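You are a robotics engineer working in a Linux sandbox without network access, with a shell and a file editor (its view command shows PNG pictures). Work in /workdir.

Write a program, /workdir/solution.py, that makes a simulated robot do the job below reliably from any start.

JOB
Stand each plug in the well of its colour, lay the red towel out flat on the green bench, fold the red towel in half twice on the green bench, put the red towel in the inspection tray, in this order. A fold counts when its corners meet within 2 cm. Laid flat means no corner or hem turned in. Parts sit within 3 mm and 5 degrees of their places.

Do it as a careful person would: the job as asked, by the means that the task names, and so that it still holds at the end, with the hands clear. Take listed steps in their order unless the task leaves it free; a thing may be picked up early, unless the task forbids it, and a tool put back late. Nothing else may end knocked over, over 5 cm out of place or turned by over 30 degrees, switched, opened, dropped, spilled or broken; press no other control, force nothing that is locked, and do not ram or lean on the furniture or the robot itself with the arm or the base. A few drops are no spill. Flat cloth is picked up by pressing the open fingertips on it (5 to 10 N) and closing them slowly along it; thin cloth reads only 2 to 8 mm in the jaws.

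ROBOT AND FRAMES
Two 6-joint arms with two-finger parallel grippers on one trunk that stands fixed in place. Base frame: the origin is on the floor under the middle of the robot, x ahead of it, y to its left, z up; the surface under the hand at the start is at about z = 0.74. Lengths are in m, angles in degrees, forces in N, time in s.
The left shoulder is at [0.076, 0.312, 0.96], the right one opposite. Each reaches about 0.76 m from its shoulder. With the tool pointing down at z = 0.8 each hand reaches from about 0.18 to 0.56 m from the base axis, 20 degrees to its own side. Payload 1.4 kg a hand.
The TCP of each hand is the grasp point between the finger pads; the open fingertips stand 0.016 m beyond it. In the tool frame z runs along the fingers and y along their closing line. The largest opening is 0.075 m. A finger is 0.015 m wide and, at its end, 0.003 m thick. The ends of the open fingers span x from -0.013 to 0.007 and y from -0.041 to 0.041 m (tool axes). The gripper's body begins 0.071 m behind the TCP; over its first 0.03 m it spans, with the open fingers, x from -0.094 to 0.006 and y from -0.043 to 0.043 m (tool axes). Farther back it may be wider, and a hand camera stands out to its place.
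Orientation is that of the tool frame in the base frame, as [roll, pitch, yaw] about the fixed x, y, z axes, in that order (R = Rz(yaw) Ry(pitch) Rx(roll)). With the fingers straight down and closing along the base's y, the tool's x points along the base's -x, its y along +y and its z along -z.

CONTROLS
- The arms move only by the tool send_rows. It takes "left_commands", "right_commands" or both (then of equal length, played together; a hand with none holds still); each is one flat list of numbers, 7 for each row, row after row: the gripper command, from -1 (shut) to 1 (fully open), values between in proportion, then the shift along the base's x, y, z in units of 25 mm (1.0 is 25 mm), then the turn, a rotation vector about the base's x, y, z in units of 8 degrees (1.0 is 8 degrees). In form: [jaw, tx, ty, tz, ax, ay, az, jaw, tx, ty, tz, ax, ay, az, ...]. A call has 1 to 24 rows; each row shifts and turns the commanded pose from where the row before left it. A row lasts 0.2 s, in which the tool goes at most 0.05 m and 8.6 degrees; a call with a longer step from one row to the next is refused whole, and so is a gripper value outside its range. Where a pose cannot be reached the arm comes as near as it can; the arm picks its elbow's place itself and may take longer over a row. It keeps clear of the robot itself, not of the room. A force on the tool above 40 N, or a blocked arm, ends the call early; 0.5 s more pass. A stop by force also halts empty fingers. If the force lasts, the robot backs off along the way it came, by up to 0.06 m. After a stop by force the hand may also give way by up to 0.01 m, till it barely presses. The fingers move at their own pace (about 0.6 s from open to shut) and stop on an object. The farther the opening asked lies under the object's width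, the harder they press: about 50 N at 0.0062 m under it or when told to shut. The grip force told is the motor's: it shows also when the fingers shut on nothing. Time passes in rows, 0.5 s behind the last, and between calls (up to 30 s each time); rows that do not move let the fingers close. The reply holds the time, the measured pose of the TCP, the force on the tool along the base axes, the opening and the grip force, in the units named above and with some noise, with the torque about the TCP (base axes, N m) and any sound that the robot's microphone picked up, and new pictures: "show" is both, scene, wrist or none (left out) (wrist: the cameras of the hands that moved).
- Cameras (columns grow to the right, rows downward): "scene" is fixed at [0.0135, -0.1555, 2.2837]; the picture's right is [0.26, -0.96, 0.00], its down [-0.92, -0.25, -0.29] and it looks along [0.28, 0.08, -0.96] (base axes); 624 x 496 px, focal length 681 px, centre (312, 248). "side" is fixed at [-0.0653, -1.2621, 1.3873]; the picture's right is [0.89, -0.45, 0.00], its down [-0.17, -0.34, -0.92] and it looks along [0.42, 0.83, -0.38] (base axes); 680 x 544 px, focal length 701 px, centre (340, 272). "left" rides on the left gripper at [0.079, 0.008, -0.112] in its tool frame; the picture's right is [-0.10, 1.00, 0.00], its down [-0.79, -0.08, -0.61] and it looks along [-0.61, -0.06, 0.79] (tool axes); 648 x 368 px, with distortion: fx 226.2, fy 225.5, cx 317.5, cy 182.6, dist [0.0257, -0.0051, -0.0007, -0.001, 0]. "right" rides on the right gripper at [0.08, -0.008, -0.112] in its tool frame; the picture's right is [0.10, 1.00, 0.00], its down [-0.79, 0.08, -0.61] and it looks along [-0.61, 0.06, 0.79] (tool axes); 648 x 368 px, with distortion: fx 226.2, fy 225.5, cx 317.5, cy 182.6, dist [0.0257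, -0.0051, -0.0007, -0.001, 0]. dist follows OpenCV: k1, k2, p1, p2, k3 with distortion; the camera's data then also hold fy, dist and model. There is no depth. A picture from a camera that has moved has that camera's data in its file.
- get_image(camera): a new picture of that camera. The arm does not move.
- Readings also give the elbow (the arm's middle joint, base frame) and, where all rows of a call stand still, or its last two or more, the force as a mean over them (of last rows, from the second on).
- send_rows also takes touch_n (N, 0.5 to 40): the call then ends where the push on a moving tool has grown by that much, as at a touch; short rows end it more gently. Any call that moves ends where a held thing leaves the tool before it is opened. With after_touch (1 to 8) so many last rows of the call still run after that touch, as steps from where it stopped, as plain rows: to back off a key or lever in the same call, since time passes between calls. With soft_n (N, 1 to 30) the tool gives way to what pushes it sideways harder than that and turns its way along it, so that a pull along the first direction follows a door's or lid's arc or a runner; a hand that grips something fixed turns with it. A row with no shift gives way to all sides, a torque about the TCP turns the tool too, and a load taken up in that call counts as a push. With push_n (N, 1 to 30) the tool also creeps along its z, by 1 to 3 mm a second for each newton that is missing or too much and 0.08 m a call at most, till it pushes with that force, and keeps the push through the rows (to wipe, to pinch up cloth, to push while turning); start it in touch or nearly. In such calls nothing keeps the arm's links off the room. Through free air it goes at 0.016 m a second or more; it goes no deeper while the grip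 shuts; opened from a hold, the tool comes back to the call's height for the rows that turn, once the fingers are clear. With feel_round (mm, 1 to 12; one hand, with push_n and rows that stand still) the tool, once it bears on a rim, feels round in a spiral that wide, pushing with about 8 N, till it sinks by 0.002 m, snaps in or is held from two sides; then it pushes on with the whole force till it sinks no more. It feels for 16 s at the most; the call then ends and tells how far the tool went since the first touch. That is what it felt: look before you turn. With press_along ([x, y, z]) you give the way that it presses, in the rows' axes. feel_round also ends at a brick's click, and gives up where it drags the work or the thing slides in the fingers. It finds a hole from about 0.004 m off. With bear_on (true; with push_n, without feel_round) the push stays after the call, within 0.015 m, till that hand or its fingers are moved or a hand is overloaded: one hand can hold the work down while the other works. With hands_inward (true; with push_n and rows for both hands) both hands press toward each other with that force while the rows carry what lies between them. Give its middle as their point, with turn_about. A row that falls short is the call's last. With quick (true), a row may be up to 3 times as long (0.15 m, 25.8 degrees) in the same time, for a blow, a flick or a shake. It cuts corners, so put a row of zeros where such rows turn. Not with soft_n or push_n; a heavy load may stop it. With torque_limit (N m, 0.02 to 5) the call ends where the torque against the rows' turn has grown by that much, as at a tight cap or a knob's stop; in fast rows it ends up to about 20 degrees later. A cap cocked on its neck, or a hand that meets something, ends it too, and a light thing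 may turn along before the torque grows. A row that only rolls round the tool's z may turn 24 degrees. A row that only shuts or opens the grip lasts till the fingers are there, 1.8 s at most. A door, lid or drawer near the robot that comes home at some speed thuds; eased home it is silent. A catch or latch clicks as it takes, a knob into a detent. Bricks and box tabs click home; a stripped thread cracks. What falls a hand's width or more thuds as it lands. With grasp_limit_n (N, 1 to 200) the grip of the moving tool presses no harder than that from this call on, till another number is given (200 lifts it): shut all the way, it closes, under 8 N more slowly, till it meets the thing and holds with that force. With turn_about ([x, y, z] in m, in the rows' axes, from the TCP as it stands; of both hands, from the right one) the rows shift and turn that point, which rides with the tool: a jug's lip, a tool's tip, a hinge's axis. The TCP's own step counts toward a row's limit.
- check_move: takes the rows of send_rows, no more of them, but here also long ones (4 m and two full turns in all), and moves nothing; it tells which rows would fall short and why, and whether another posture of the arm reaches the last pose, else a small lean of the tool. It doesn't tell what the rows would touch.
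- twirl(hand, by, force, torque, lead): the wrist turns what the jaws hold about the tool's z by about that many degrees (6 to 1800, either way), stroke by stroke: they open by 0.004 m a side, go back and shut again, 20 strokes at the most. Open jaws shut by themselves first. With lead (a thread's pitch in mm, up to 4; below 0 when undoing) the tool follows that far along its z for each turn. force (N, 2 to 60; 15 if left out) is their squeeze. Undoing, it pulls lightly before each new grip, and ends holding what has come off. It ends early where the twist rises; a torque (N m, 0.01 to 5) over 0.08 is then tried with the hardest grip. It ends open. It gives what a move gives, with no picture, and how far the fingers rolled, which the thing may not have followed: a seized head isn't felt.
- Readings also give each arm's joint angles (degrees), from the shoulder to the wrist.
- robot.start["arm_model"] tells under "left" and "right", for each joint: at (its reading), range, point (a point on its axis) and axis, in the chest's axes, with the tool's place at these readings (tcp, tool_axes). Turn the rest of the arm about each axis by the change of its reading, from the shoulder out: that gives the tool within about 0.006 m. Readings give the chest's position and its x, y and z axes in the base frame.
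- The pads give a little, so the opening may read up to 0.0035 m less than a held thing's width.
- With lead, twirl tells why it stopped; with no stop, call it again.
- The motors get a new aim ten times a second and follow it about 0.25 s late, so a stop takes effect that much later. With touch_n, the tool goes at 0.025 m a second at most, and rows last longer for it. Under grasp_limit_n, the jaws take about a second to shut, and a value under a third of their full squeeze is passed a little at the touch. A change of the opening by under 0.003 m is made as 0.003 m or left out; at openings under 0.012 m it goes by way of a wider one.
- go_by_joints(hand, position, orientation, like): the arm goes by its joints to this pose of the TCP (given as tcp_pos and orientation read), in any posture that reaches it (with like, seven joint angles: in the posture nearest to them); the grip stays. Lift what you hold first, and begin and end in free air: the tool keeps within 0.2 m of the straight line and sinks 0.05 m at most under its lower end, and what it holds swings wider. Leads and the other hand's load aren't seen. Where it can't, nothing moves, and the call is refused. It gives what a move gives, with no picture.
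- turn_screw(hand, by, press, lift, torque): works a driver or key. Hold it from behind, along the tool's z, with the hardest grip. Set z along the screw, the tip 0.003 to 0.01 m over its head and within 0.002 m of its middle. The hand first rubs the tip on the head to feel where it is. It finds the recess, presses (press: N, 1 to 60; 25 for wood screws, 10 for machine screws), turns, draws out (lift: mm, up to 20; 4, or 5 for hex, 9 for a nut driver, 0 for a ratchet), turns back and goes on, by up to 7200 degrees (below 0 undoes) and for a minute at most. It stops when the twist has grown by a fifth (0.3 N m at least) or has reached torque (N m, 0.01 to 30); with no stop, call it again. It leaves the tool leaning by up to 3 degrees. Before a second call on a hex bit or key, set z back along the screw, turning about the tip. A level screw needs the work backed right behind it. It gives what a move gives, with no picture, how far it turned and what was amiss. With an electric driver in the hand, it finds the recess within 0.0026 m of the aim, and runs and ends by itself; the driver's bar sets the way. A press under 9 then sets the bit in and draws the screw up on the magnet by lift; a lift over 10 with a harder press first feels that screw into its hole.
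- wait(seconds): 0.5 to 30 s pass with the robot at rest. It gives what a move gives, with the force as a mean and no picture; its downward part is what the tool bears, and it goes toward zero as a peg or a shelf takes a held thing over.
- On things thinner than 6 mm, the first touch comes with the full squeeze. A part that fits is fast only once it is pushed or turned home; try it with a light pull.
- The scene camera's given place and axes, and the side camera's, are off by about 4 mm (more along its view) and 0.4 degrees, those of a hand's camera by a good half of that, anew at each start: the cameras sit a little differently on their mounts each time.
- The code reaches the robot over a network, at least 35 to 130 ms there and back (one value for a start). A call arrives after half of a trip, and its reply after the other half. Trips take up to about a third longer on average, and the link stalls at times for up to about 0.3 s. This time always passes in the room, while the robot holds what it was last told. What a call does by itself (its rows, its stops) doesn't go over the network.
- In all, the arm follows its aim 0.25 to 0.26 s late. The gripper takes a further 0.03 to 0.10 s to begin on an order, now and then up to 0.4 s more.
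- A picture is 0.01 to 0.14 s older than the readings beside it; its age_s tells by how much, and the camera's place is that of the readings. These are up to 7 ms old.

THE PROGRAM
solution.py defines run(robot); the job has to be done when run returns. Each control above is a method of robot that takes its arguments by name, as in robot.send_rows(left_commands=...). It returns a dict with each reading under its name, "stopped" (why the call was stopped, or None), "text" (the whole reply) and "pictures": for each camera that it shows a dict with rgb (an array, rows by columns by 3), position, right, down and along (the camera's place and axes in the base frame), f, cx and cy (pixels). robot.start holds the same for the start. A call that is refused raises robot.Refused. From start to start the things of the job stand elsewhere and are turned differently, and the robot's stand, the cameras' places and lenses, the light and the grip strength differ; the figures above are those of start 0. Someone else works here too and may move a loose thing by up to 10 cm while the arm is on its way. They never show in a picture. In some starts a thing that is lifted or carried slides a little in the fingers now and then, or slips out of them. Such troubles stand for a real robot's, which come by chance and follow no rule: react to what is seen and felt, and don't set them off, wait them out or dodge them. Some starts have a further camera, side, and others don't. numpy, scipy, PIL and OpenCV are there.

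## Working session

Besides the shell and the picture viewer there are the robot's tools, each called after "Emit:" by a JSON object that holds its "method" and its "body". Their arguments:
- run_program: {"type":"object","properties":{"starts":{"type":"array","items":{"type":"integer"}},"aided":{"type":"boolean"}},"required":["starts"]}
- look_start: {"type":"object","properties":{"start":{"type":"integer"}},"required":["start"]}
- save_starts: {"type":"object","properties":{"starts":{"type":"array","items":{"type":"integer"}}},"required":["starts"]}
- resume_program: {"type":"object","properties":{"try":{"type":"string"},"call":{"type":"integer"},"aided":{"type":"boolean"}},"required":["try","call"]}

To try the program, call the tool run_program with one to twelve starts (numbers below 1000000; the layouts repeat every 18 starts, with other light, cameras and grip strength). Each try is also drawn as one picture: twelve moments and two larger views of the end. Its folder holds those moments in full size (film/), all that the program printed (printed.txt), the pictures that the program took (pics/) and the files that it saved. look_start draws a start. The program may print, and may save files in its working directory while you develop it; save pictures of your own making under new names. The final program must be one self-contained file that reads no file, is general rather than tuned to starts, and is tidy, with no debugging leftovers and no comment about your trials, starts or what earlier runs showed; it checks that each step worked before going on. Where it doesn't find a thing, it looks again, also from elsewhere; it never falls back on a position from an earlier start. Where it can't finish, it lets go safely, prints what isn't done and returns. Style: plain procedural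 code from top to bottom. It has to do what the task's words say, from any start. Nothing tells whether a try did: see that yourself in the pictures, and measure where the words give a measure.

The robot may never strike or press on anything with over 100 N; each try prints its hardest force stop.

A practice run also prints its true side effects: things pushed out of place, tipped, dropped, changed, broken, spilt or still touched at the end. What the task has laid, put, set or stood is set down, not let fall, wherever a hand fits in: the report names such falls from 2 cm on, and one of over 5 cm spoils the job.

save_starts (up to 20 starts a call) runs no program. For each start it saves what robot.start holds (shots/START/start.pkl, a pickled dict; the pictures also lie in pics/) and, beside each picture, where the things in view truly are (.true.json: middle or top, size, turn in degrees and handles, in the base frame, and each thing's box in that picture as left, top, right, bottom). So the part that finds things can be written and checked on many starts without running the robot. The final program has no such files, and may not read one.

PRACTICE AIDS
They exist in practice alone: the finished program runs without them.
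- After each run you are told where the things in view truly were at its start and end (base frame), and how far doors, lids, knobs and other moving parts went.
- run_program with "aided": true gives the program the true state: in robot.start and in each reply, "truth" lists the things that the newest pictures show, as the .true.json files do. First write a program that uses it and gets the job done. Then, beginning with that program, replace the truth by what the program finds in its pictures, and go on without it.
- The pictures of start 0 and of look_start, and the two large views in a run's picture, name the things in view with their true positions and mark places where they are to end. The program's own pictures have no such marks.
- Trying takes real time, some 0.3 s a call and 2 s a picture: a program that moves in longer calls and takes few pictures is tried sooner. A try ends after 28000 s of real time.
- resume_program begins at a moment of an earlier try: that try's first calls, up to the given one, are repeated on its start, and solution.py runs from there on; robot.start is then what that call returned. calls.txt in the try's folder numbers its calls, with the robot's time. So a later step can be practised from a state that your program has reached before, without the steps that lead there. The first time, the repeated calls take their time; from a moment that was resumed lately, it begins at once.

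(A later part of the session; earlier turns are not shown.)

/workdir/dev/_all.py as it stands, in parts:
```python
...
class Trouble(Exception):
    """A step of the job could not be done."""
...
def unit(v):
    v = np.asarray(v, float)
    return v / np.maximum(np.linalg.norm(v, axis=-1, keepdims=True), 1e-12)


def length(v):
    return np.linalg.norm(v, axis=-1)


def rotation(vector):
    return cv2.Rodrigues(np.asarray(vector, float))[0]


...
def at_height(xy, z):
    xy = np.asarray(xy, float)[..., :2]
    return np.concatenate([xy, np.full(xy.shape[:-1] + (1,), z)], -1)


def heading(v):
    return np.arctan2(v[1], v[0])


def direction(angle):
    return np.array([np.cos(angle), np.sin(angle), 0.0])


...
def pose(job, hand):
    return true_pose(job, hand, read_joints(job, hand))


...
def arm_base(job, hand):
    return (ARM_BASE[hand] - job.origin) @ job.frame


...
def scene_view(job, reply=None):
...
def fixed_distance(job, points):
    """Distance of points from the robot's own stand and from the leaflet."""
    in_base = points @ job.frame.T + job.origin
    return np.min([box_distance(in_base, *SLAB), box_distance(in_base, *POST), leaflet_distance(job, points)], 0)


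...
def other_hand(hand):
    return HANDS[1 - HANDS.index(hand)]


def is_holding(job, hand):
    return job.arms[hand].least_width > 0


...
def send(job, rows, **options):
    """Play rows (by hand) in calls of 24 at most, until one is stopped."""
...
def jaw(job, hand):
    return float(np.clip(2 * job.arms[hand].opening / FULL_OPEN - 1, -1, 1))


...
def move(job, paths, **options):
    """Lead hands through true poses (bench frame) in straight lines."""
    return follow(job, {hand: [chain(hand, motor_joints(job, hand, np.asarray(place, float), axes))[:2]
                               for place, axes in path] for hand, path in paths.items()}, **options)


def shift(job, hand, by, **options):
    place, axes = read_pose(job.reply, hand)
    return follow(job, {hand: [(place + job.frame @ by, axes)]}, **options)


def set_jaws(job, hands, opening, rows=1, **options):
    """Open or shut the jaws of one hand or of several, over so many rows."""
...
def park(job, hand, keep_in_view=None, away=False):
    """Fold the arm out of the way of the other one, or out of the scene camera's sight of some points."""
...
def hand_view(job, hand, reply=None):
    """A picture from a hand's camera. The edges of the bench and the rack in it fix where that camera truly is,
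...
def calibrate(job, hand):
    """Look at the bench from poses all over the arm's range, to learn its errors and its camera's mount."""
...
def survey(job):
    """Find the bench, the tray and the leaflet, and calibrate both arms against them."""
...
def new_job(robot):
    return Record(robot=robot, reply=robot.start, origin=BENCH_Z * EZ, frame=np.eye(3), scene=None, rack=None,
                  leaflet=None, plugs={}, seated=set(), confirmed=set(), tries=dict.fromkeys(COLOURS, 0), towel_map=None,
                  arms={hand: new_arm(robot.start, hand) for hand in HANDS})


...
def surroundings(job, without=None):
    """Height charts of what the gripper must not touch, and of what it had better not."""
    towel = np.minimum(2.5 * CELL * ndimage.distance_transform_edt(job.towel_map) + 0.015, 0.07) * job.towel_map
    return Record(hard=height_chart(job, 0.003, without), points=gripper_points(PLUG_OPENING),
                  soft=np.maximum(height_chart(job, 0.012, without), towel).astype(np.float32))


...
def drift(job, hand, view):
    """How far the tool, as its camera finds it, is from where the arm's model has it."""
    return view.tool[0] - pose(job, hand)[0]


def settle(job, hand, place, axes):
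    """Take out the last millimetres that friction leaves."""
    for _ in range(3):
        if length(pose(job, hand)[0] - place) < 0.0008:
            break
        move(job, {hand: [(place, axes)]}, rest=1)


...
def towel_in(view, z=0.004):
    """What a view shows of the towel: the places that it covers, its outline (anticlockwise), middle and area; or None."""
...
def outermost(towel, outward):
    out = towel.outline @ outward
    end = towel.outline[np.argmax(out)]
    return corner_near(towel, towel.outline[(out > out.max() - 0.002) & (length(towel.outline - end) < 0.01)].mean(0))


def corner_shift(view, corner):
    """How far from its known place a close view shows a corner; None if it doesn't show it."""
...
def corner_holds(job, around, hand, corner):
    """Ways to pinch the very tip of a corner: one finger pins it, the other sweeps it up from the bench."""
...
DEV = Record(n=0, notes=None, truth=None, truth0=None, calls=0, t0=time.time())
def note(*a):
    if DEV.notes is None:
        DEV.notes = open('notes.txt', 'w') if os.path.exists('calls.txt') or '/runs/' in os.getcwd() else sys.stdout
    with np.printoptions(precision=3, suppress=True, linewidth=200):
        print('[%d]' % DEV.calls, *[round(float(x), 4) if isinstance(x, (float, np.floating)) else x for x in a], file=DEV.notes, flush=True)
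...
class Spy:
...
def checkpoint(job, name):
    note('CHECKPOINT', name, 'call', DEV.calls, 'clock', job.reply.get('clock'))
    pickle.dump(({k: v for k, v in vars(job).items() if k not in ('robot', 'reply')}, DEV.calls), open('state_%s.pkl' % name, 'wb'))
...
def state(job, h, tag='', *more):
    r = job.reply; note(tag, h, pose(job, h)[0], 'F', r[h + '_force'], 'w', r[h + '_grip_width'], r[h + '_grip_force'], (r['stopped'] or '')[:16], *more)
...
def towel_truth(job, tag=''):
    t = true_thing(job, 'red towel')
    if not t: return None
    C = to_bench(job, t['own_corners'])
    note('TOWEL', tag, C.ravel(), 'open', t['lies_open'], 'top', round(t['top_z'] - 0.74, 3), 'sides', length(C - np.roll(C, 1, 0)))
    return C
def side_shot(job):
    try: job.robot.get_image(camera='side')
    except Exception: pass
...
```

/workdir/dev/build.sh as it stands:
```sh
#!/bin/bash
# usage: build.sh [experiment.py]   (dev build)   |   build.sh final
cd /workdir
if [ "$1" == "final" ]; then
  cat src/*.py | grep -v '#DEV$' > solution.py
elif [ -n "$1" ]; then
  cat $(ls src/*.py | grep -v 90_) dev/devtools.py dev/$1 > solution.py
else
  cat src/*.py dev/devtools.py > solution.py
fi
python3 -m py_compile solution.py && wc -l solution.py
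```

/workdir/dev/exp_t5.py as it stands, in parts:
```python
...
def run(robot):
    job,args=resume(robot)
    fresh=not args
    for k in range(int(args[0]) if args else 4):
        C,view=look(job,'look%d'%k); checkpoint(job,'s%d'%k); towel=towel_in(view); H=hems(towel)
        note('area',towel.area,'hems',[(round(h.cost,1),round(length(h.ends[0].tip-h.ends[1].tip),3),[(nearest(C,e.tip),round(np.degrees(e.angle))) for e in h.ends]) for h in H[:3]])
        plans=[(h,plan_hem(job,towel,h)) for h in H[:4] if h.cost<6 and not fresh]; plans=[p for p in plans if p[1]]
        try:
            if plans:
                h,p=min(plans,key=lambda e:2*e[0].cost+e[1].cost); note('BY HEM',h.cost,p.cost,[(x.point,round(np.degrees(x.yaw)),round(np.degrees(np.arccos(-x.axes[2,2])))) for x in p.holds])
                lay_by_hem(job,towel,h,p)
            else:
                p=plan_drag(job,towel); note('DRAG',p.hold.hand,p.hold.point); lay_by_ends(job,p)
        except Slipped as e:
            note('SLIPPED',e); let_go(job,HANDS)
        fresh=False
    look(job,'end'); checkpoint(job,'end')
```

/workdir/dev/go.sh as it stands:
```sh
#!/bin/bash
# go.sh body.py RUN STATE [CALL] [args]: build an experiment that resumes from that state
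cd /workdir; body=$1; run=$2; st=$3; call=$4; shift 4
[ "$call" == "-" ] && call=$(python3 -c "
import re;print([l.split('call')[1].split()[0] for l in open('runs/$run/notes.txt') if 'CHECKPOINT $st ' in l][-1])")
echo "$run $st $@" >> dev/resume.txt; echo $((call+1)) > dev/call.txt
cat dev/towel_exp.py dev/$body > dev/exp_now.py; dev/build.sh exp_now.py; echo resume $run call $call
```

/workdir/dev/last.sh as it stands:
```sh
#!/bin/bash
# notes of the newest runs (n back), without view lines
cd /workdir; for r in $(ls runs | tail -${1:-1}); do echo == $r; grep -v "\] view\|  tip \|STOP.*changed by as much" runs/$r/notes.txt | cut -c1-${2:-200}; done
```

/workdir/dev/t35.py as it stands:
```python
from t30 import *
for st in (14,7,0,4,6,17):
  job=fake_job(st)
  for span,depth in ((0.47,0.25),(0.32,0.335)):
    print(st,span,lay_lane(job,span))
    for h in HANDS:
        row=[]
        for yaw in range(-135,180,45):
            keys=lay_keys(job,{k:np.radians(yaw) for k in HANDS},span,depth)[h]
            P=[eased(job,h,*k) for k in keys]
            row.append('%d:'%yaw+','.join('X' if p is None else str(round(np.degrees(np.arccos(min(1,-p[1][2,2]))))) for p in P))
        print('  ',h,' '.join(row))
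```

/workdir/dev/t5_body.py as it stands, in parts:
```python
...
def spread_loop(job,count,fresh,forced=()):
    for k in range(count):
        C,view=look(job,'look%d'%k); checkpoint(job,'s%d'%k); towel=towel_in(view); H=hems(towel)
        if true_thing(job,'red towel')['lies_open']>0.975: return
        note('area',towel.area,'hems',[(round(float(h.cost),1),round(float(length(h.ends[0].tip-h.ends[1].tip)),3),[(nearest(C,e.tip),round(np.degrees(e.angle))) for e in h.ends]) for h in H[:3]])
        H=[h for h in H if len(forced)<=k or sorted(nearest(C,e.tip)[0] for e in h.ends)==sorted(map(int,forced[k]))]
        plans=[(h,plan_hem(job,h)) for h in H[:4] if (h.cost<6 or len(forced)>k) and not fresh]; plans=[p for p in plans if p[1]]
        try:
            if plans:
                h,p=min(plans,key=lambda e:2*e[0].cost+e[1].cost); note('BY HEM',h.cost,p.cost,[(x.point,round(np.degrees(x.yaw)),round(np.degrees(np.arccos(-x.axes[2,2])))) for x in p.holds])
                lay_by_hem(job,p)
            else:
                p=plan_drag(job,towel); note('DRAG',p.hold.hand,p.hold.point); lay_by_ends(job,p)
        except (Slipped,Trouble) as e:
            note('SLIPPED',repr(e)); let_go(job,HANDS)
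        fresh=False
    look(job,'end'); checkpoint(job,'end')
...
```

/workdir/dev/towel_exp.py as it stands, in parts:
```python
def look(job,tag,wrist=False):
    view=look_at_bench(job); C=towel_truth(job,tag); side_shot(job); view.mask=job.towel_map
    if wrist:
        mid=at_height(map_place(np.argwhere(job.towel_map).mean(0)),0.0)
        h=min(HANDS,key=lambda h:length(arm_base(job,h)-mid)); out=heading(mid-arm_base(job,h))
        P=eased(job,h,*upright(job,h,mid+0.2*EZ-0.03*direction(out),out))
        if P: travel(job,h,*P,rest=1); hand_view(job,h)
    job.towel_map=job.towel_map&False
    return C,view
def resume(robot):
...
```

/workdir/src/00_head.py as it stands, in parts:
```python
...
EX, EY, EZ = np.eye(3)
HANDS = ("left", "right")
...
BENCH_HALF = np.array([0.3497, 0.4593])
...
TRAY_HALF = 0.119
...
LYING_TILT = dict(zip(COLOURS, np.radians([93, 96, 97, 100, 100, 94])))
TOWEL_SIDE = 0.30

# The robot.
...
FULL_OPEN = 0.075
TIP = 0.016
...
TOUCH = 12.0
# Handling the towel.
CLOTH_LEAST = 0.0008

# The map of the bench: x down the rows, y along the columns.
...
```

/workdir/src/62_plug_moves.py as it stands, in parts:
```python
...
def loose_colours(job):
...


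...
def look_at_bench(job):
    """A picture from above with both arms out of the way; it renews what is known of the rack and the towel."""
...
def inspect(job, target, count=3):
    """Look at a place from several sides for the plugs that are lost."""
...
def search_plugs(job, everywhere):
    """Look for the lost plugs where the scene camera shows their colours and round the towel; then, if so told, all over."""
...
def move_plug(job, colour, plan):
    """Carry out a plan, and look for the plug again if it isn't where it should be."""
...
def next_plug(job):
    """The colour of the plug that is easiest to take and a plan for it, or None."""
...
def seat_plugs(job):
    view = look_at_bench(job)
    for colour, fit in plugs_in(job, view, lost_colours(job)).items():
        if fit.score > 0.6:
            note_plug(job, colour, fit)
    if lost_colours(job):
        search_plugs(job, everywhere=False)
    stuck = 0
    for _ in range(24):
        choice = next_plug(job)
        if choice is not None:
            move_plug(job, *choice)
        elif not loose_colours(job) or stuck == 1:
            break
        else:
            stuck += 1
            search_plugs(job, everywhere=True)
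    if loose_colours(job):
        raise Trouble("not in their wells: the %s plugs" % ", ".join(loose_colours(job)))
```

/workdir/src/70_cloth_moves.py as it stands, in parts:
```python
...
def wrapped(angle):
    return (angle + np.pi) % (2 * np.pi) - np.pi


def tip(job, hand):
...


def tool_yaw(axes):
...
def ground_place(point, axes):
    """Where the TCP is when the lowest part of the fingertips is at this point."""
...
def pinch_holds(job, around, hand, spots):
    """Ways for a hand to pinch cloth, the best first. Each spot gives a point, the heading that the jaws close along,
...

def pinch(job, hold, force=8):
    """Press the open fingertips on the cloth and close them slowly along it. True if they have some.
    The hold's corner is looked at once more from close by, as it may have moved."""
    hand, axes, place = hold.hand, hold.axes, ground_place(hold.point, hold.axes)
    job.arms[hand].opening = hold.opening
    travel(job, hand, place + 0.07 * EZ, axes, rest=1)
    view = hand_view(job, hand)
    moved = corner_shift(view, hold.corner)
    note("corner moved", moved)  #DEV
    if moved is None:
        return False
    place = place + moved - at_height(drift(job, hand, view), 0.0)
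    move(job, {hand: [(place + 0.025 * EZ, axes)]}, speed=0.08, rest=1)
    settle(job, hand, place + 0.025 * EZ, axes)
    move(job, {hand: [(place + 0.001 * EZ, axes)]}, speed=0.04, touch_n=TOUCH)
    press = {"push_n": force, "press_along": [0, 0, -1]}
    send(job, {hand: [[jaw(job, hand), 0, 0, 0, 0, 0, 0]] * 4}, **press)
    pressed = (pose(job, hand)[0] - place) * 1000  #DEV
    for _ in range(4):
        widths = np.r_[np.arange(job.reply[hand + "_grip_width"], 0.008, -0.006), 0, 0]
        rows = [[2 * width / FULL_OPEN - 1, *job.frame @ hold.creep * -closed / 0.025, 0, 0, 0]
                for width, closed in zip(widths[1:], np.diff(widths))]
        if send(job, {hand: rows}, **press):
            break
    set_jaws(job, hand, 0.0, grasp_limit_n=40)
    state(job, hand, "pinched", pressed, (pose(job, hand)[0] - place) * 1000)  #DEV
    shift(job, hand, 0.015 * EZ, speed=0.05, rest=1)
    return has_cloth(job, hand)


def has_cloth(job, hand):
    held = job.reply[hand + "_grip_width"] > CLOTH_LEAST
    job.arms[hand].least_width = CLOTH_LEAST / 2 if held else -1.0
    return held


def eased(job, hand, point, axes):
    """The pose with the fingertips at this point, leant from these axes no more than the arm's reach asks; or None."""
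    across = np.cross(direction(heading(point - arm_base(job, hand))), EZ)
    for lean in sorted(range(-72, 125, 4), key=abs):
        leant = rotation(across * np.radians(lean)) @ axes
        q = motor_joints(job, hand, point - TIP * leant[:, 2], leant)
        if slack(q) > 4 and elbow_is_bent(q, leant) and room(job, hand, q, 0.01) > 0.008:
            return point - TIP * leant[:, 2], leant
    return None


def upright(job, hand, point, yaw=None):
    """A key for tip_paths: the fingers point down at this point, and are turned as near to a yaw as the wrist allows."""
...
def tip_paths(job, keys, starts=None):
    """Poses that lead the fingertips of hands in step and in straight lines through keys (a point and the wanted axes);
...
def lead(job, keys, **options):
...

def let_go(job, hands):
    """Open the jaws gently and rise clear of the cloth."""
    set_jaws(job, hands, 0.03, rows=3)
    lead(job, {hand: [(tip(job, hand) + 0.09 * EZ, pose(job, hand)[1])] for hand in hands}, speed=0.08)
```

```bash
cd /workdir; cat > src/74_spread.py <<'E'


# ---------------------------------------------------------------- spreading the towel

def between_arms(job):
    return (arm_base(job, "left") + arm_base(job, "right")) / 2


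def lay_lane(job, span):
    """The far and the near end of the free way along which a towel of this width is laid out."""
    y = np.clip(between_arms(job)[1], job.rack[1] + TRAY_HALF + 0.055 + span / 2, BENCH_HALF[1] - 0.04 - span / 2)
    xs = np.arange(-BENCH_HALF[0] + 0.025, 0.08, 0.005)
    lines = np.stack(np.meshgrid(xs, y + np.linspace(-0.5, 0.5, 5) * span, 0.07, indexing="ij"), -1).reshape(len(xs), -1, 3)
    gaps = fixed_distance(job, lines).min(1)
    return np.array([xs[gaps > 0.03][-1], y, 0.0]), np.array([xs[gaps > 0.048][0], y, 0.0])


def lay_keys(job, yaws, span):
    """Keys for two hands that hold the towel so far apart: hang it up, then lay it out toward the robot.
    Held by a hem it is as deep as it is wide; held across, the wider it is the less deep."""
    depth = max(min(span + 0.012, 0.12 / span), 0.25)
    far, near = lay_lane(job, span)
    far[0] = min(far[0], near[0] + depth + 0.05)
    stops = [(far, depth + 0.05, 0.97), (far, depth + 0.012, 1.0), (far - 0.05 * EX, depth - 0.02, 1.0),
             (near + 0.03 * EX, 0.045, 1.0), (near, 0.022, 1.0), (near, 0.006, 1.0)]
    return {hand: [upright(job, hand, at_height(middle + side * span * taut * EY, height), yaws[hand]) for middle, height, taut in stops]
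            for hand, side in zip(HANDS, (0.5, -0.5))}


def lifted(job, holds, keys):
    """The keys, begun with a straight lift from the places of the holds."""
    return {hold.hand: [upright(job, hold.hand, at_height(hold.point, 0.12), hold.yaw)] + keys[hold.hand] for hold in holds}


def draw_taut(job):
    """Move the hands apart until the cloth between them pulls. Returns the span at which it is just straight."""
    for step in range(20):
        line = unit(tip(job, "left") - tip(job, "right"))
        send(job, {hand: [[-1, *job.frame @ line * side * 0.1, 0, 0, 0]] * 2 + [[-1, 0, 0, 0, 0, 0, 0]] * 2 for hand, side in zip(HANDS, (1, -1))})
        pulls = [-side * np.array(job.reply[hand + "_force"]) @ job.frame @ line for hand, side in zip(HANDS, (1, -1))]
        if min(pulls) > 4:
            break
    note("  taut", step, length(tip(job, "left") - tip(job, "right")), np.array(pulls))  #DEV
    return length(tip(job, "left") - tip(job, "right")) - 0.004


def lay_out(job, plan):
    """Lift the towel by the two holds of a plan and lay it out. The hands keep hold."""
    keys = lifted(job, plan.holds, lay_keys(job, plan.yaws, length(tip(job, "left") - tip(job, "right"))))
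    lead(job, {hand: keys[hand][:2] for hand in HANDS}, speed=0.12, rest=1)
    keys = lay_keys(job, plan.yaws, draw_taut(job))
    side_shot(job); towel_truth(job, "hanging")  #DEV
    lead(job, {hand: keys[hand][1:] for hand in HANDS}, speed=0.10, rest=1)
    side_shot(job); towel_truth(job, "laid"); note("  tips", tip(job, "left"), tip(job, "right"))  #DEV


def plan_lay(job, choices, inside=None):
    """The best pair of holds (from a list of left and right ones) to lay the towel out by, and the yaws that they
    then take; or None. The corners of a hem are turned to face the side on which a point inside the towel lies."""
    plans, middle = [], lay_lane(job, 0.3)[1] + 0.15 * EX
    for holds in choices:
        line = heading(holds[0].point - holds[1].point)
        turn, yaws, cost = wrapped(np.pi / 2 - line), {}, 0.0
        for hold, side in zip(holds, (0.15, -0.15)):
            yaws[hold.hand] = hold.yaw + turn
            if inside is not None:
                across = line + np.pi / 2 * np.sign(wrapped(heading(inside - hold.point) - line))
                yaws[hold.hand] += 0.8 * wrapped(across - hold.closing)
            cost += hold.cost + 4 * abs(wrapped(tool_yaw(upright(job, hold.hand, middle + side * EY, yaws[hold.hand])[1]) - yaws[hold.hand]))
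        plans.append(Record(cost=cost + turn ** 2, holds=holds, yaws=yaws))
    for plan in sorted(plans, key=lambda plan: plan.cost)[:6]:
        starts = {hold.hand: (ground_place(hold.point, hold.axes), hold.axes) for hold in plan.holds}
        keys = lay_keys(job, plan.yaws, length(plan.holds[0].point - plan.holds[1].point))
        if tip_paths(job, lifted(job, plan.holds, keys), starts):
            return plan
    return None


def plan_hem(job, towel, hem):
    around = surroundings(job)
    return plan_lay(job, [holds for ends in (hem.ends, hem.ends[::-1]) for holds in itertools.product(
        *(corner_holds(job, around, hand, end)[:4] for hand, end in zip(HANDS, ends)))], towel.middle)


def lay_by_hem(job, plan):
    if take_corner(job, plan.holds[0]) and take_corner(job, plan.holds[1]):
        lay_out(job, plan)


def plan_beside(job, kept, corner, inside=None):
    """Plan to lay the towel out by a hold that one hand keeps and by a corner for the other hand."""
    axes = pose(job, kept.hand)[1]
    now = Record(hand=kept.hand, point=tip(job, kept.hand), axes=axes, yaw=tool_yaw(axes), cost=0.0,
                 closing=kept.closing + tool_yaw(axes) - kept.yaw)
    holds = corner_holds(job, surroundings(job), other_hand(kept.hand), corner, top_only=inside is not None)[:6]
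    return plan_lay(job, [(now, hold) if kept.hand == "left" else (hold, now) for hold in holds], inside)


def drag_keys(job, hand, hanging):
    """Keys to hang the towel up from one hand and draw it out along the bench toward that hand's side."""
    start, way = (job.rack[1] + 0.21, 1) if hand == "left" else (min(arm_base(job, "left")[1], 0.38), -1)
    travel = min(hanging, start - job.rack[1] - 0.15) if hand == "right" else hanging
    stops = ((0.0, hanging + 0.05), (0.0, hanging), (travel - 0.07, hanging - travel + 0.08), (travel + 0.02, hanging - travel + 0.05))
    return [upright(job, hand, np.array([-0.16, start + way * gone, height])) for gone, height in stops]


def plan_drag(job, towel):
    """The best hold to hang the towel up from one hand, or None."""
    around, holds = surroundings(job), []
    for hand in HANDS:
        keys = drag_keys(job, hand, LONGEST_HANG)
        if all(eased(job, hand, *key) for key in keys):
            effort = 5 * length(keys[0][0] - arm_base(job, hand)) + 20 * keys[-1][0][2]
            holds += [Record(**{**vars(hold), "cost": hold.cost + 1.5 * corner.angle + effort})
                      for corner in outline_corners(towel) for hold in corner_holds(job, around, hand, corner)[:1]]
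    return min(holds, key=lambda hold: hold.cost, default=None)


def drag_out(job, hold):
    """Draw the towel out from one hand: its trailing end is then a corner. Returns a plan to take that too, or None."""
    hanging, plan = LONGEST_HANG, None
    for _ in range(2):
        keys, here = drag_keys(job, hold.hand, hanging), tip(job, hold.hand)
        lead(job, {hold.hand: [(here + 0.10 * EZ, pose(job, hold.hand)[1]), upright(job, hold.hand, at_height(here, hanging - 0.05)), keys[0]]}, rest=4)
        lead(job, {hold.hand: keys[1:]}, speed=0.12, rest=1)
        towel = towel_in(scene_view(job))
        towel_truth(job, "dragged")  #DEV
        if towel is None:
            return None
        end = outermost(towel, unit(at_height(keys[0][0] - keys[-1][0], 0.0)))
        plan, hanging = plan_beside(job, hold, end), length(end.tip - tip(job, hold.hand))
        note("  end", end.tip, hanging, plan and plan.cost)  #DEV
        if hanging > LONGEST_HANG - 0.05 or (plan and plan.cost < 6):
            break
    return plan


def lay_by_ends(job, hold):
    """From any hold, find two corners next to each other and lay the towel out by them. The end that trails from
    one hand is a corner; what trails from that one and the first hold is a corner next to it."""
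    first, second = HANDS.index(hold.hand), HANDS.index(other_hand(hold.hand))
    park(job, HANDS[second], away=True)
    plan = take_corner(job, hold) and drag_out(job, hold)
    if not (plan and take_corner(job, plan.holds[second])):
        return
    lay_out(job, plan)
    let_go(job, [hold.hand])
    park(job, hold.hand, lay_lane(job, 0.4)[1] + np.array([[x, y, 0] for x in (0.1, 0.2, 0.3) for y in (-0.12, 0, 0.12)]))
    towel = towel_in(scene_view(job))
    plan = towel and plan_beside(job, plan.holds[second], outermost(towel, EX), towel.middle)
    if plan and take_corner(job, plan.holds[first]):
        lay_out(job, plan)
E
python3 - <<'E'
s=open('/workdir/src/70_cloth_moves.py').read()
a=s.index('def pinch(job'); b=s.index('def has_cloth')
s=s[:a]+'''def corner_holds(job, around, hand, corner, top_only=False):
    """Ways to pinch the very tip of a corner: one finger pins it, the other sweeps it up from the bench.
    With both fingers on the cloth, they take its top layer only."""
    spots = []
    for turn in np.radians([0, -22, 22, -45, 45]):
        closing = direction(heading(corner.inward) + turn)
        middle = 0.012 * corner.inward + 0.015 * closing if top_only else 0.023 * corner.inward + (0.007 * abs(turn) - 0.015) * closing
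        spots.append(Record(point=corner.tip + middle, closing=heading(closing), opening=0.030, cost=(turn / 0.6) ** 2, corner=corner))
    return pinch_holds(job, around, hand, spots)


def pinch(job, hand, place, axes, closing):
    """Press the open fingertips on the cloth and close them slowly along it, the inner one staying where it is.
    True if they have some."""
    move(job, {hand: [(place + 0.02 * EZ, axes)]}, speed=0.08, rest=1)
    settle(job, hand, place + 0.02 * EZ, axes)
    move(job, {hand: [(place + 0.001 * EZ, axes)]}, speed=0.04, touch_n=TOUCH)
    touched = (pose(job, hand)[0] - place) * 1000  #DEV
    press = {"push_n": 8, "press_along": [0, 0, -1]}
    send(job, {hand: [[jaw(job, hand), 0, 0, 0, 0, 0, 0]] * 4}, **press)
    pressed = (pose(job, hand)[0] - place) * 1000  #DEV
    for _ in range(4):
        widths = np.r_[np.arange(job.reply[hand + "_grip_width"], 0.008, -0.006), 0, 0]
        rows = [[2 * width / FULL_OPEN - 1, *job.frame @ direction(closing) * 0.6 * -closed / 0.025, 0, 0, 0]
                for width, closed in zip(widths[1:], np.diff(widths))]
        if send(job, {hand: rows}, **press):
            break
    set_jaws(job, hand, 0.0, grasp_limit_n=40)
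    state(job, hand, "pinched", touched, pressed, (pose(job, hand)[0] - place) * 1000)  #DEV
    shift(job, hand, 0.015 * EZ, speed=0.05, rest=1)
    return has_cloth(job, hand)


def take_corner(job, hold):
    """Look at a corner from close by, as it may have moved, and pinch it; after a miss, a little farther in."""
    hand, axes, corner = hold.hand, hold.axes, Record(**vars(hold.corner))
    for farther in (0.0, 0.006, 0.014):
        place = ground_place(hold.point + corner.tip - hold.corner.tip + farther * corner.inward, axes)
        job.arms[hand].opening = hold.opening + farther / 2
        travel(job, hand, place + 0.07 * EZ, axes, height=0.06 if farther else 0.10, rest=1)
        view = hand_view(job, hand)
        moved = corner_shift(view, corner)
        note("corner moved", moved)  #DEV
        if moved is None:
            return False
        corner.tip = corner.tip + moved
        if pinch(job, hand, place + moved - at_height(drift(job, hand, view), 0.0), axes, hold.closing):
            return True
    return False


'''+s[b:]
s=s.replace('''    across = np.cross(direction(heading(point - arm_base(job, hand))), EZ)
    for lean in sorted(range(-72, 125, 4), key=abs):
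        leant = rotation(across * np.radians(lean)) @ axes
''','''    across = np.cross(direction(heading(point - arm_base(job, hand))), EZ)
    leans = [across * lean for lean in range(-72, 125, 4)] + [job.frame[1] * lean for lean in range(4, 45, 4)]
    for lean in sorted(leans, key=length):
        leant = rotation(np.radians(lean)) @ axes
''')
a=s.index('def let_go')
s=s[:a]+'''def let_go(job, hands=HANDS):
    """Lower what the hands hold to the bench, open the jaws gently and rise clear of the cloth."""
    for hand in hands:
        if is_holding(job, hand) and tip(job, hand)[2] > 0.06:
            go_vertically(job, hand, 0.05)
    set_jaws(job, hands, 0.03, rows=3)
    for hand in hands:
        if tip(job, hand)[2] < 0.09:
            go_vertically(job, hand, 0.10)


def go_vertically(job, hand, height):
    place, axes = pose(job, hand)
    goal = at_height(tip(job, hand), height)
    move(job, tip_paths(job, {hand: [(goal, axes)]}) or {hand: [(goal - TIP * axes[:, 2], axes)]}, speed=0.08)
'''
open('/workdir/src/70_cloth_moves.py','w').write(s)
s=open('/workdir/src/00_head.py').read()
s=s.replace('CLOTH_LEAST = 0.0008\n','CLOTH_LEAST = 0.0007\nLONGEST_HANG = 0.47\n').replace('TOWEL_SIDE = 0.30\n','')
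open('/workdir/src/00_head.py','w').write(s)
s=open('/workdir/dev/t5_body.py').read()
s=s.replace('plan_hem(job,h)','plan_hem(job,towel,h)').replace("note('DRAG',p.hold.hand,p.hold.point)","note('DRAG',p.hand,p.point)").replace("note('SLIPPED',repr(e)); let_go(job,HANDS)","note('SLIPPED',repr(e))\n        let_go(job)")
open('/workdir/dev/t5_body.py','w').write(s)
E
grep -n TOWEL_SIDE src/*; dev/go.sh t5_body.py 008_start14 plugs 271; cd dev; python3 t35.py 2>&1 | head -3; sed -i 's/,span,depth)/,span)/' t35.py;  python3 t35.py | grep -c X
```

```text
1997 solution.py
resume 008_start14 call 271
14 0.47 (array([0.075, 0.119, 0.   ]), array([-0.325,  0.119,  0.   ]))
Traceback (most recent call last):
  File "/workdir/dev/t35.py", line 9, in <module>
2
```

Emit:
{"method": "resume_program", "body": {"try": "008_start14", "call": 271, "aided": true}}

```text
start 14: the program ran to its end; ended at 609 s after 95 calls; force stops 0; side effects: none; picture: runs/021_start14/film.png
truly, at the start (base frame, m): white setting plug middle [0.573, 0.45, 0.768], turned -61.0 degrees; yellow setting plug middle [0.393, 0.391, 0.768], turned 35.0 degrees; orange setting plug middle [0.748, 0.447, 0.768], turned -49.0 degrees; green setting plug middle [0.485, 0.511, 0.768], turned 53.0 degrees; blue setting plug middle [0.414, 0.507, 0.768], turned -133.0 degrees; black setting plug middle [0.387, 0.579, 0.768], turned -151.0 degrees; red towel middle [0.317, 0.253, 0.76], its own corners [[0.342, 0.247, 0.741], [0.431, 0.2, 0.761], [0.242, 0.265, 0.741], [0.265, 0.336, 0.741]], 23% lying open; green bench top [0.548, 0.17, 0.74], turned -90.0 degrees; inspection tray top [0.447, -0.12, 0.744], turned -90.0 degrees; inspection tray middle [0.408, -0.12, 0.752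], turned -90.0 degrees
truly, at the end (base frame, m): white setting plug middle [0.294, -0.018, 0.776], turned 73.0 degrees; yellow setting plug middle [0.294, -0.058, 0.776], turned -40.0 degrees; orange setting plug middle [0.294, -0.098, 0.776], turned -149.0 degrees; green setting plug middle [0.294, -0.138, 0.776], turned 130.0 degrees; blue setting plug middle [0.294, -0.178, 0.776], turned 165.0 degrees; black setting plug middle [0.294, -0.218, 0.776], turned 105.0 degrees; red towel middle [0.374, 0.225, 0.741], its own corners [[0.561, 0.064, 0.742], [0.536, 0.418, 0.741], [0.186, 0.376, 0.736], [0.221, 0.047, 0.759]], 98% lying open; green bench top [0.548, 0.17, 0.74], turned -90.0 degrees; inspection tray top [0.447, -0.12, 0.744], turned -90.0 degrees; inspection tray middle [0.408, -0.12, 0.752], turned -90.0 degrees
```

```bash
cd /workdir; dev/last.sh 1 230; python3 dev/tw.py 1 side,scene 7 220 -28
```

```text
== 021_start14
[273] TOWEL look0 [-0.206  0.077  0.001 -0.117  0.03   0.021 -0.306  0.095  0.001 -0.283  0.166  0.001] open 0.23 top 0.074 sides [0.118 0.103 0.201 0.075]
[274] CHECKPOINT s0 call 274 clock 438.0
[274] area 0.027 hems []
[274] DRAG left [-0.129  0.043  0.   ]
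[279] corner moved [ 0.002 -0.014  0.   ]
[285] pinched left [-0.134  0.035  0.019] F [2.6, -2.5, 10.0] w 0.0007 58.4  [-0.555 -0.172  4.215] [-0.545  0.639  3.419] [-8.28   3.789  3.011]
[289] corner moved [0.002 0.015 0.   ]
[297] pinched left [-0.14   0.051  0.021] F [2.0, -1.9, 10.1] w 0.003 37.7  [0.531 0.36  6.019] [0.344 1.268 5.125] [-9.96   4.493  4.939]
[303] TOWEL dragged [-0.182  0.236  0.001 -0.164  0.408  0.049 -0.131  0.171  0.004 -0.177  0.001  0.003] open 0.4 top 0.064 sides [0.235 0.179 0.243 0.176]
[303]   end [-0.177  0.006  0.   ] 0.407 4.766
[307] corner moved [-0.001 -0.003  0.   ]
[313] pinched right [-0.176  0.033  0.016] F [-2.5, -4.4, 8.4] w 0.0017 37.2  [1.98  2.594 1.48 ] [ 4.127  5.197 -0.871] [ 6.822 22.393 -0.822]
[330]   taut 13 0.4945 [5.205 5.587]
[331] TOWEL hanging [ 0.078  0.095  0.167  0.041  0.313  0.358  0.064  0.08   0.21   0.023 -0.175  0.366] open 0.22 top 0.379 sides [0.34  0.292 0.277 0.302]
[334] TOWEL laid [-0.115  0.148  0.002 -0.329  0.37   0.004 -0.14   0.128  0.002 -0.32  -0.11   0.011] open 0.43 top 0.025 sides [0.33  0.308 0.307 0.299]
[334]   tips [-0.325  0.373  0.009] [-0.32  -0.113  0.007]
[340] corner moved [0.003 0.001 0.   ]
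[346] pinched left [-0.148  0.132  0.019] F [1.0, 0.3, 8.2] w 0.0017 36.3  [-0.75   1.148  2.867] [-0.75   1.335  3.064] [-7.865  1.475  2.97 ]
[355]   taut 5 0.3325 [4.026 5.872]
[356] TOWEL hanging [ 0.097 -0.099  0.024  0.045  0.227  0.034  0.041  0.186  0.364  0.026 -0.135  0.358] open 0.09 top 0.366 sides [0.343 0.33  0.333 0.321]
[359] TOWEL laid [ 0.01  -0.106  0.002 -0.009  0.248  0.001 -0.323  0.204  0.003 -0.32  -0.112  0.012] open 0.94 top 0.017 sides [0.33  0.355 0.317 0.316]
[359]   tips [-0.327  0.214  0.007] [-0.319 -0.114  0.008]
[365] TOWEL look1 [ 0.013 -0.106  0.002 -0.012  0.248  0.001 -0.362  0.206 -0.004 -0.327 -0.123  0.019] open 0.98 top 0.019 sides [0.341 0.355 0.353 0.332]
[366] CHECKPOINT s1 call 366 clock 608.6
11
```

View /workdir/dev/a.png

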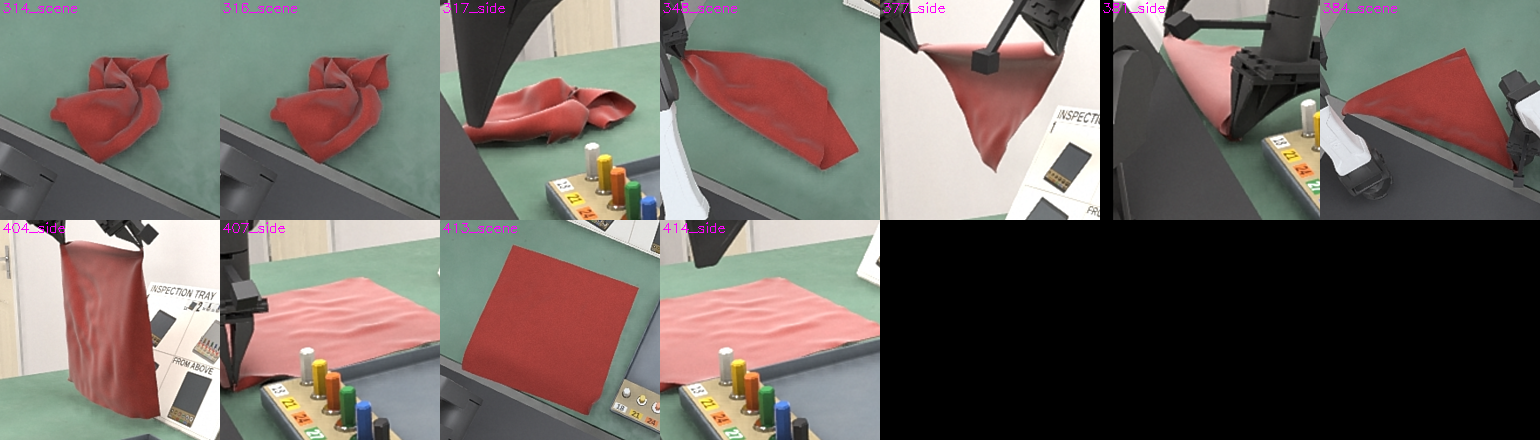

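```bash
cd /workdir; cat dev/exp_p3.py; sed -n 110,200p src/50_calibrate.py
```

```text
def shots(job,tag,wrist=True):
    view=look_at_bench(job); C=towel_truth(job,tag); side_shot(job)
    if wrist:
        mid=at_height(map_place(np.argwhere(job.towel_map).mean(0)),0.0)
        h=min(HANDS,key=lambda h:length(arm_base(job,h)-mid)); out=heading(mid-arm_base(job,h))
        P=carrying_pose(job,h,mid+0.2*EZ-0.03*direction(out),out)
        if P: travel(job,h,*P,rest=1); hand_view(job,h)
    job.towel_map=job.towel_map&False
    return C,at_height(C.mean(0),0)
def hang_and_lay(job,c,mid,lean_test=None):
    inward=unit(at_height(mid-c,0)); pt=at_height(c,0)+0.022*inward
    around=surroundings(job)
    holds=[h for h in (pinch_hold(job,around,h,pt,heading(inward)+np.pi/2) for h in HANDS) if h]
    for hold in sorted(holds,key=lambda h:h.cost):
        h=hold.hand; out=heading(pt-arm_base(job,h))
        for y0,y1 in ((-0.10,0.40),(0.42,-0.08)) if h=='left' else ((0.42,-0.08),(-0.10,0.40),(0.36,-0.12)):
            line=np.array([pt+0.03*EZ,[(pt[0]-0.2)/2,(pt[1]+0.15)/2,0.43],[-0.2,y0,0.44],[-0.2,y1,0.015]])
            paths=carrying_paths(job,{h:line},{h:(hold.yaw,hold.yaw)})
            if paths: break
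        if paths: break
    else:
        note('no way'); return False
    note('HOLD',h,hold.cost,pt,np.degrees(np.arcsin(-hold.axes[2,0])),y0,y1)
    park(job,other_hand(h),away=True)
    if not pinch(job,hold,0.05): let_go(job,[h]); return False
    k=int(np.argmin([length(p[0]-line[2]) for p in paths[h]]))
    move(job,{h:paths[h][:k+1]},speed=0.15,rest=4); state(job,h,'hanging'); side_shot(job); towel_truth(job,'hang')
    move(job,{h:paths[h][k+1:]},speed=0.12,rest=1); state(job,h,'laid')
    let_go(job,[h]); return True
def towel_test(job):
    C,mid=shots(job,'start',False)
    i=max(range(4),key=lambda i:length(C[i,:2]-mid[:2]))
    for k in range(3):
        try: ok=hang_and_lay(job,C[i],at_height(C[(i+2)%4],0))
        except Slipped as e:
            note('SLIPPED'); ok=False; let_go(job,[e.args[0]])
        C,mid=shots(job,'lay%d'%k); checkpoint(job,'lay%d'%k)
        if ok: i=(i+2)%4
def topple(job):
    view=look_at_bench(job)
    for c,fit in plugs_in(job,view,COLOURS).items():
        if fit.score>0.6: note_plug(job,c,fit)
    rng=np.random.default_rng(int(os.getcwd().split('start')[-1]))
    for c in rng.permutation(list(job.plugs))[:3]:
        c=str(c); around=surroundings(job,c)
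        takes=ways_to_hold(job,around,c,job.plugs[c].foot,EZ,[(h,l) for h in HANDS for l in (36,46)])
        if not takes: continue
        t=min(takes.values(),key=lambda t:t.cost)
        try:
            if take_plug(job,c,t) is None: continue
            for k in range(500):
                R=tool_axes(rng.uniform(-2,2),np.radians(-20)); P=at_height(t.foot,0.075)+np.r_[rng.uniform(-0.15,0.1,2),0]
                if reach(job,t.hand,P,R)>3 and P[0]>-0.2 and P[1]<0.3: break
            travel(job,t.hand,P,R,height=0.08,rest=1)
        except Slipped: pass
        set_jaws(job,t.hand,0.05,rows=3)
    job.plugs={}
def run(robot):
    job=new_job(Spy(robot))
    survey(job)
    for h in HANDS:
        calibrate(job,h)
    checkpoint(job,'cal')
    try:
        if int(os.getcwd().split('start')[-1])>=18: topple(job)
        seat_plugs(job)
    except Trouble as e:
        print('TROUBLE',e)
    look_at_bench(job)
    checkpoint(job,'plugs')
    if start_number()<18: towel_test(job)
                gain = arm.doubt @ slopes.T @ np.linalg.inv(doubt)
                arm.errors, arm.doubt = arm.errors + gain @ (found - pixel), arm.doubt - gain @ slopes @ arm.doubt
                seen += 1
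    return seen


def fit_arm(job, hand, replies):
    """Fit an arm's errors to some pictures. The first fit can go astray, so each picture in turn is tried as the first.
    Returns how many pictures agree."""
    arm, fits = job.arms[hand], []
    usual = arm.errors, arm.doubt
    for first in range(len(replies)):
        (arm.errors, arm.doubt), agreeing = usual, []
        for reply in replies[first:] + replies[:first]:
            view = hand_view(job, hand, reply)
            fit_mount(job, hand, view)
            agreeing.append(view.agreeing)
        fits.append(Record(total=sum(agreeing), good=np.sum(np.array(agreeing) > 35), errors=arm.errors, doubt=arm.doubt))
        note("calibrated", hand, agreeing, np.degrees(arm.errors[:9]), arm.errors[9:15] * 1000)  #DEV
        if fits[-1].good >= max(3, 0.7 * len(replies)):
            break
    best = max(fits, key=lambda fit: fit.total)
    arm.errors, arm.doubt, job.reply = best.errors, best.doubt, replies[-1]
    return best.good


def calibrate(job, hand):
    """Look at the bench from poses all over the arm's range, to learn its errors and its camera's mount."""
    base, replies = arm_base(job, hand), []
    for x, y, turn in ((-0.22, 0.15, 0), (-0.25, 0.36, 40), (-0.10, 0.36, -30), (-0.12, 0.0, 35), (-0.25, -0.10, -40),
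                       (-0.22, -0.32, 10), (-0.10, -0.32, -35), (-0.30, 0.10, 70)):
        out, distance = heading([x, y] - base[:2]), length([x, y] - base[:2])
        place = at_height(base + direction(out) * np.clip(distance, 0.27, 0.52), 0.17)
        axes = tool_axes(out / 2 + np.radians(turn), np.radians(np.interp(distance, [0.3, 0.52], [5, 35])), out)
        q = motor_joints(job, hand, place, axes)
        if distance < 0.75 and slack(q) > 3 and room(job, hand, q) > 0.025:
            swing(job, hand, q, rest=1)
            replies.append(with_picture(job, hand))
    if not replies or fit_arm(job, hand, replies) < 2:
        raise Trouble("the %s hand's camera could not be matched to the bench" % hand)


def find_leaflet(view):
    """The leaning leaflet at the back of the bench: the middle of its foot, its axes and half its width; or None."""
    points = map_points()
    taken = (top_view(view, view.bench) < 0.5) & (top_view(view, view.red) < 0.5) & (top_view(view, view.light) > 0)
    pale = top_view(view, view.light) > 1.15 * np.median(view.light[view.bench > 0.6])
    paper = taken & pale & np.all(np.abs(points[..., :2]) < BENCH_HALF - 0.01, -1) & (points[..., 0] > -0.08)
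    parts = [part for part in blobs(grown(shrunk(grown(paper, 2), 5), 3)) if part.sum() * CELL ** 2 > 0.02]
    if not parts:
        return None
    columns = np.flatnonzero(parts[0].any(0))
    front = map_place(np.stack([parts[0].argmax(0)[columns], columns], 1))
    best = max(((np.abs(front @ direction(yaw)[:2] - offset) < 0.004).sum(), yaw, offset)
               for yaw in np.radians(np.arange(-30, 30.1, 1)) for offset in np.sort(front @ direction(yaw)[:2])[:40:8])
    _, yaw, offset = best
    across = front[np.abs(front @ direction(yaw)[:2] - offset) < 0.006] @ direction(yaw + np.pi / 2)[:2]
    foot = offset * direction(yaw) + (across.min() + across.max()) / 2 * direction(yaw + np.pi / 2)
    return Record(foot=foot, axes=rotation(EZ * yaw) @ rotation(EY * np.radians(27)),
                  half=max(0.215, np.ptp(across) / 2))


def survey(job):
    """Find the bench, the tray and the leaflet, and calibrate both arms against them."""
    for attempt in range(4):
        if find_bench(job):
            break
        for hand in HANDS:
            park(job, hand, away=True)
    else:
        raise Trouble("the bench was not found")
    everywhere = map_points()[::25, ::25].reshape(-1, 3)
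    everywhere = everywhere[np.all(np.abs(everywhere[:, :2]) < BENCH_HALF, 1)]
    for attempt in range(4):
        for hand in HANDS:
            park(job, hand, everywhere if attempt % 2 == 0 else None, away=attempt % 2 == 1)
        view = scene_view(job)
        job.rack, job.leaflet = find_rack(view), find_leaflet(view)
        if job.rack is not None:
            break
    else:
        raise Trouble("the tray was not found")
    note("rack", job.rack, "leaflet", job.leaflet and (job.leaflet.foot, job.leaflet.half))  #DEV
    return view


def new_job(robot):
    return Record(robot=robot, reply=robot.start, origin=BENCH_Z * EZ, frame=np.eye(3), scene=None, rack=None,
                  leaflet=None, plugs={}, seated=set(), confirmed=set(), tries=dict.fromkeys(COLOURS, 0), towel_map=None,
                  arms={hand: new_arm(robot.start, hand) for hand in HANDS})
```

```bash
cd /workdir; python3 - <<'E'
s=open('/workdir/src/74_spread.py').read()
s=s.replace('np.arange(-BENCH_HALF[0] + 0.025, 0.08, 0.005)','np.arange(-BENCH_HALF[0] + 0.035, 0.08, 0.005)')
s+='''

def move_towel_aside(job):
    """Lift the towel off whatever it may hide, and set it down elsewhere. Returns where it lay, or None."""
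    towel = towel_in(look_at_bench(job))
    hold = towel and plan_drag(job, towel)
    if not hold:
        return None
    spots = [np.array([x, y, 0.0]) for x in (-0.22, -0.08) for y in np.arange(-0.02, 0.37, 0.04)]
    ways = [[upright(job, hold.hand, at_height(spot, height)) for height in (LONGEST_HANG, 0.25, 0.05)]
            for spot in sorted(spots, key=lambda spot: -min(length(spot - towel.middle), 0.3))]
    keys = next((way for way in ways if all(eased(job, hold.hand, *key) for key in way)), None)
    park(job, other_hand(hold.hand), away=True)
    try:
        if keys and take_corner(job, hold):
            lead(job, {hold.hand: [(at_height(hold.point, 0.12), hold.axes),
                                   upright(job, hold.hand, at_height(towel.middle, LONGEST_HANG))] + keys}, speed=0.12)
    except Slipped:
        pass
    let_go(job)
    return towel.middle
'''
open('/workdir/src/74_spread.py','w').write(s)
s=open('/workdir/src/62_plug_moves.py').read()
a=s.index('    stuck = 0\n')
s=s[:a]+'''    stuck = 0
    for _ in range(40):
        choice = next_plug(job)
        if choice is not None:
            move_plug(job, *choice)
        elif not loose_colours(job) or stuck == 3:
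            break
        else:
            stuck += 1
            uncovered = move_towel_aside(job) if stuck > 1 else None
            if uncovered is not None:
                inspect(job, uncovered)
            search_plugs(job, everywhere=True)
    if loose_colours(job):
        raise Trouble("not in their wells: the %s plugs" % ", ".join(loose_colours(job)))
'''
open('/workdir/src/62_plug_moves.py','w').write(s)
E
cat > dev/all_body.py <<'E'
def run(robot):
    job=new_job(Spy(robot))
    survey(job)
    for h in HANDS: calibrate(job,h)
    checkpoint(job,'cal')
    try: seat_plugs(job)
    except Trouble as e: print('TROUBLE',e)
    look_at_bench(job)
    checkpoint(job,'plugs')
    spread_loop(job,3,True)
E
cat dev/towel_exp.py dev/t5_body.py dev/all_body.py > dev/exp_now.py; dev/build.sh exp_now.py
```

```text
2031 solution.py
```

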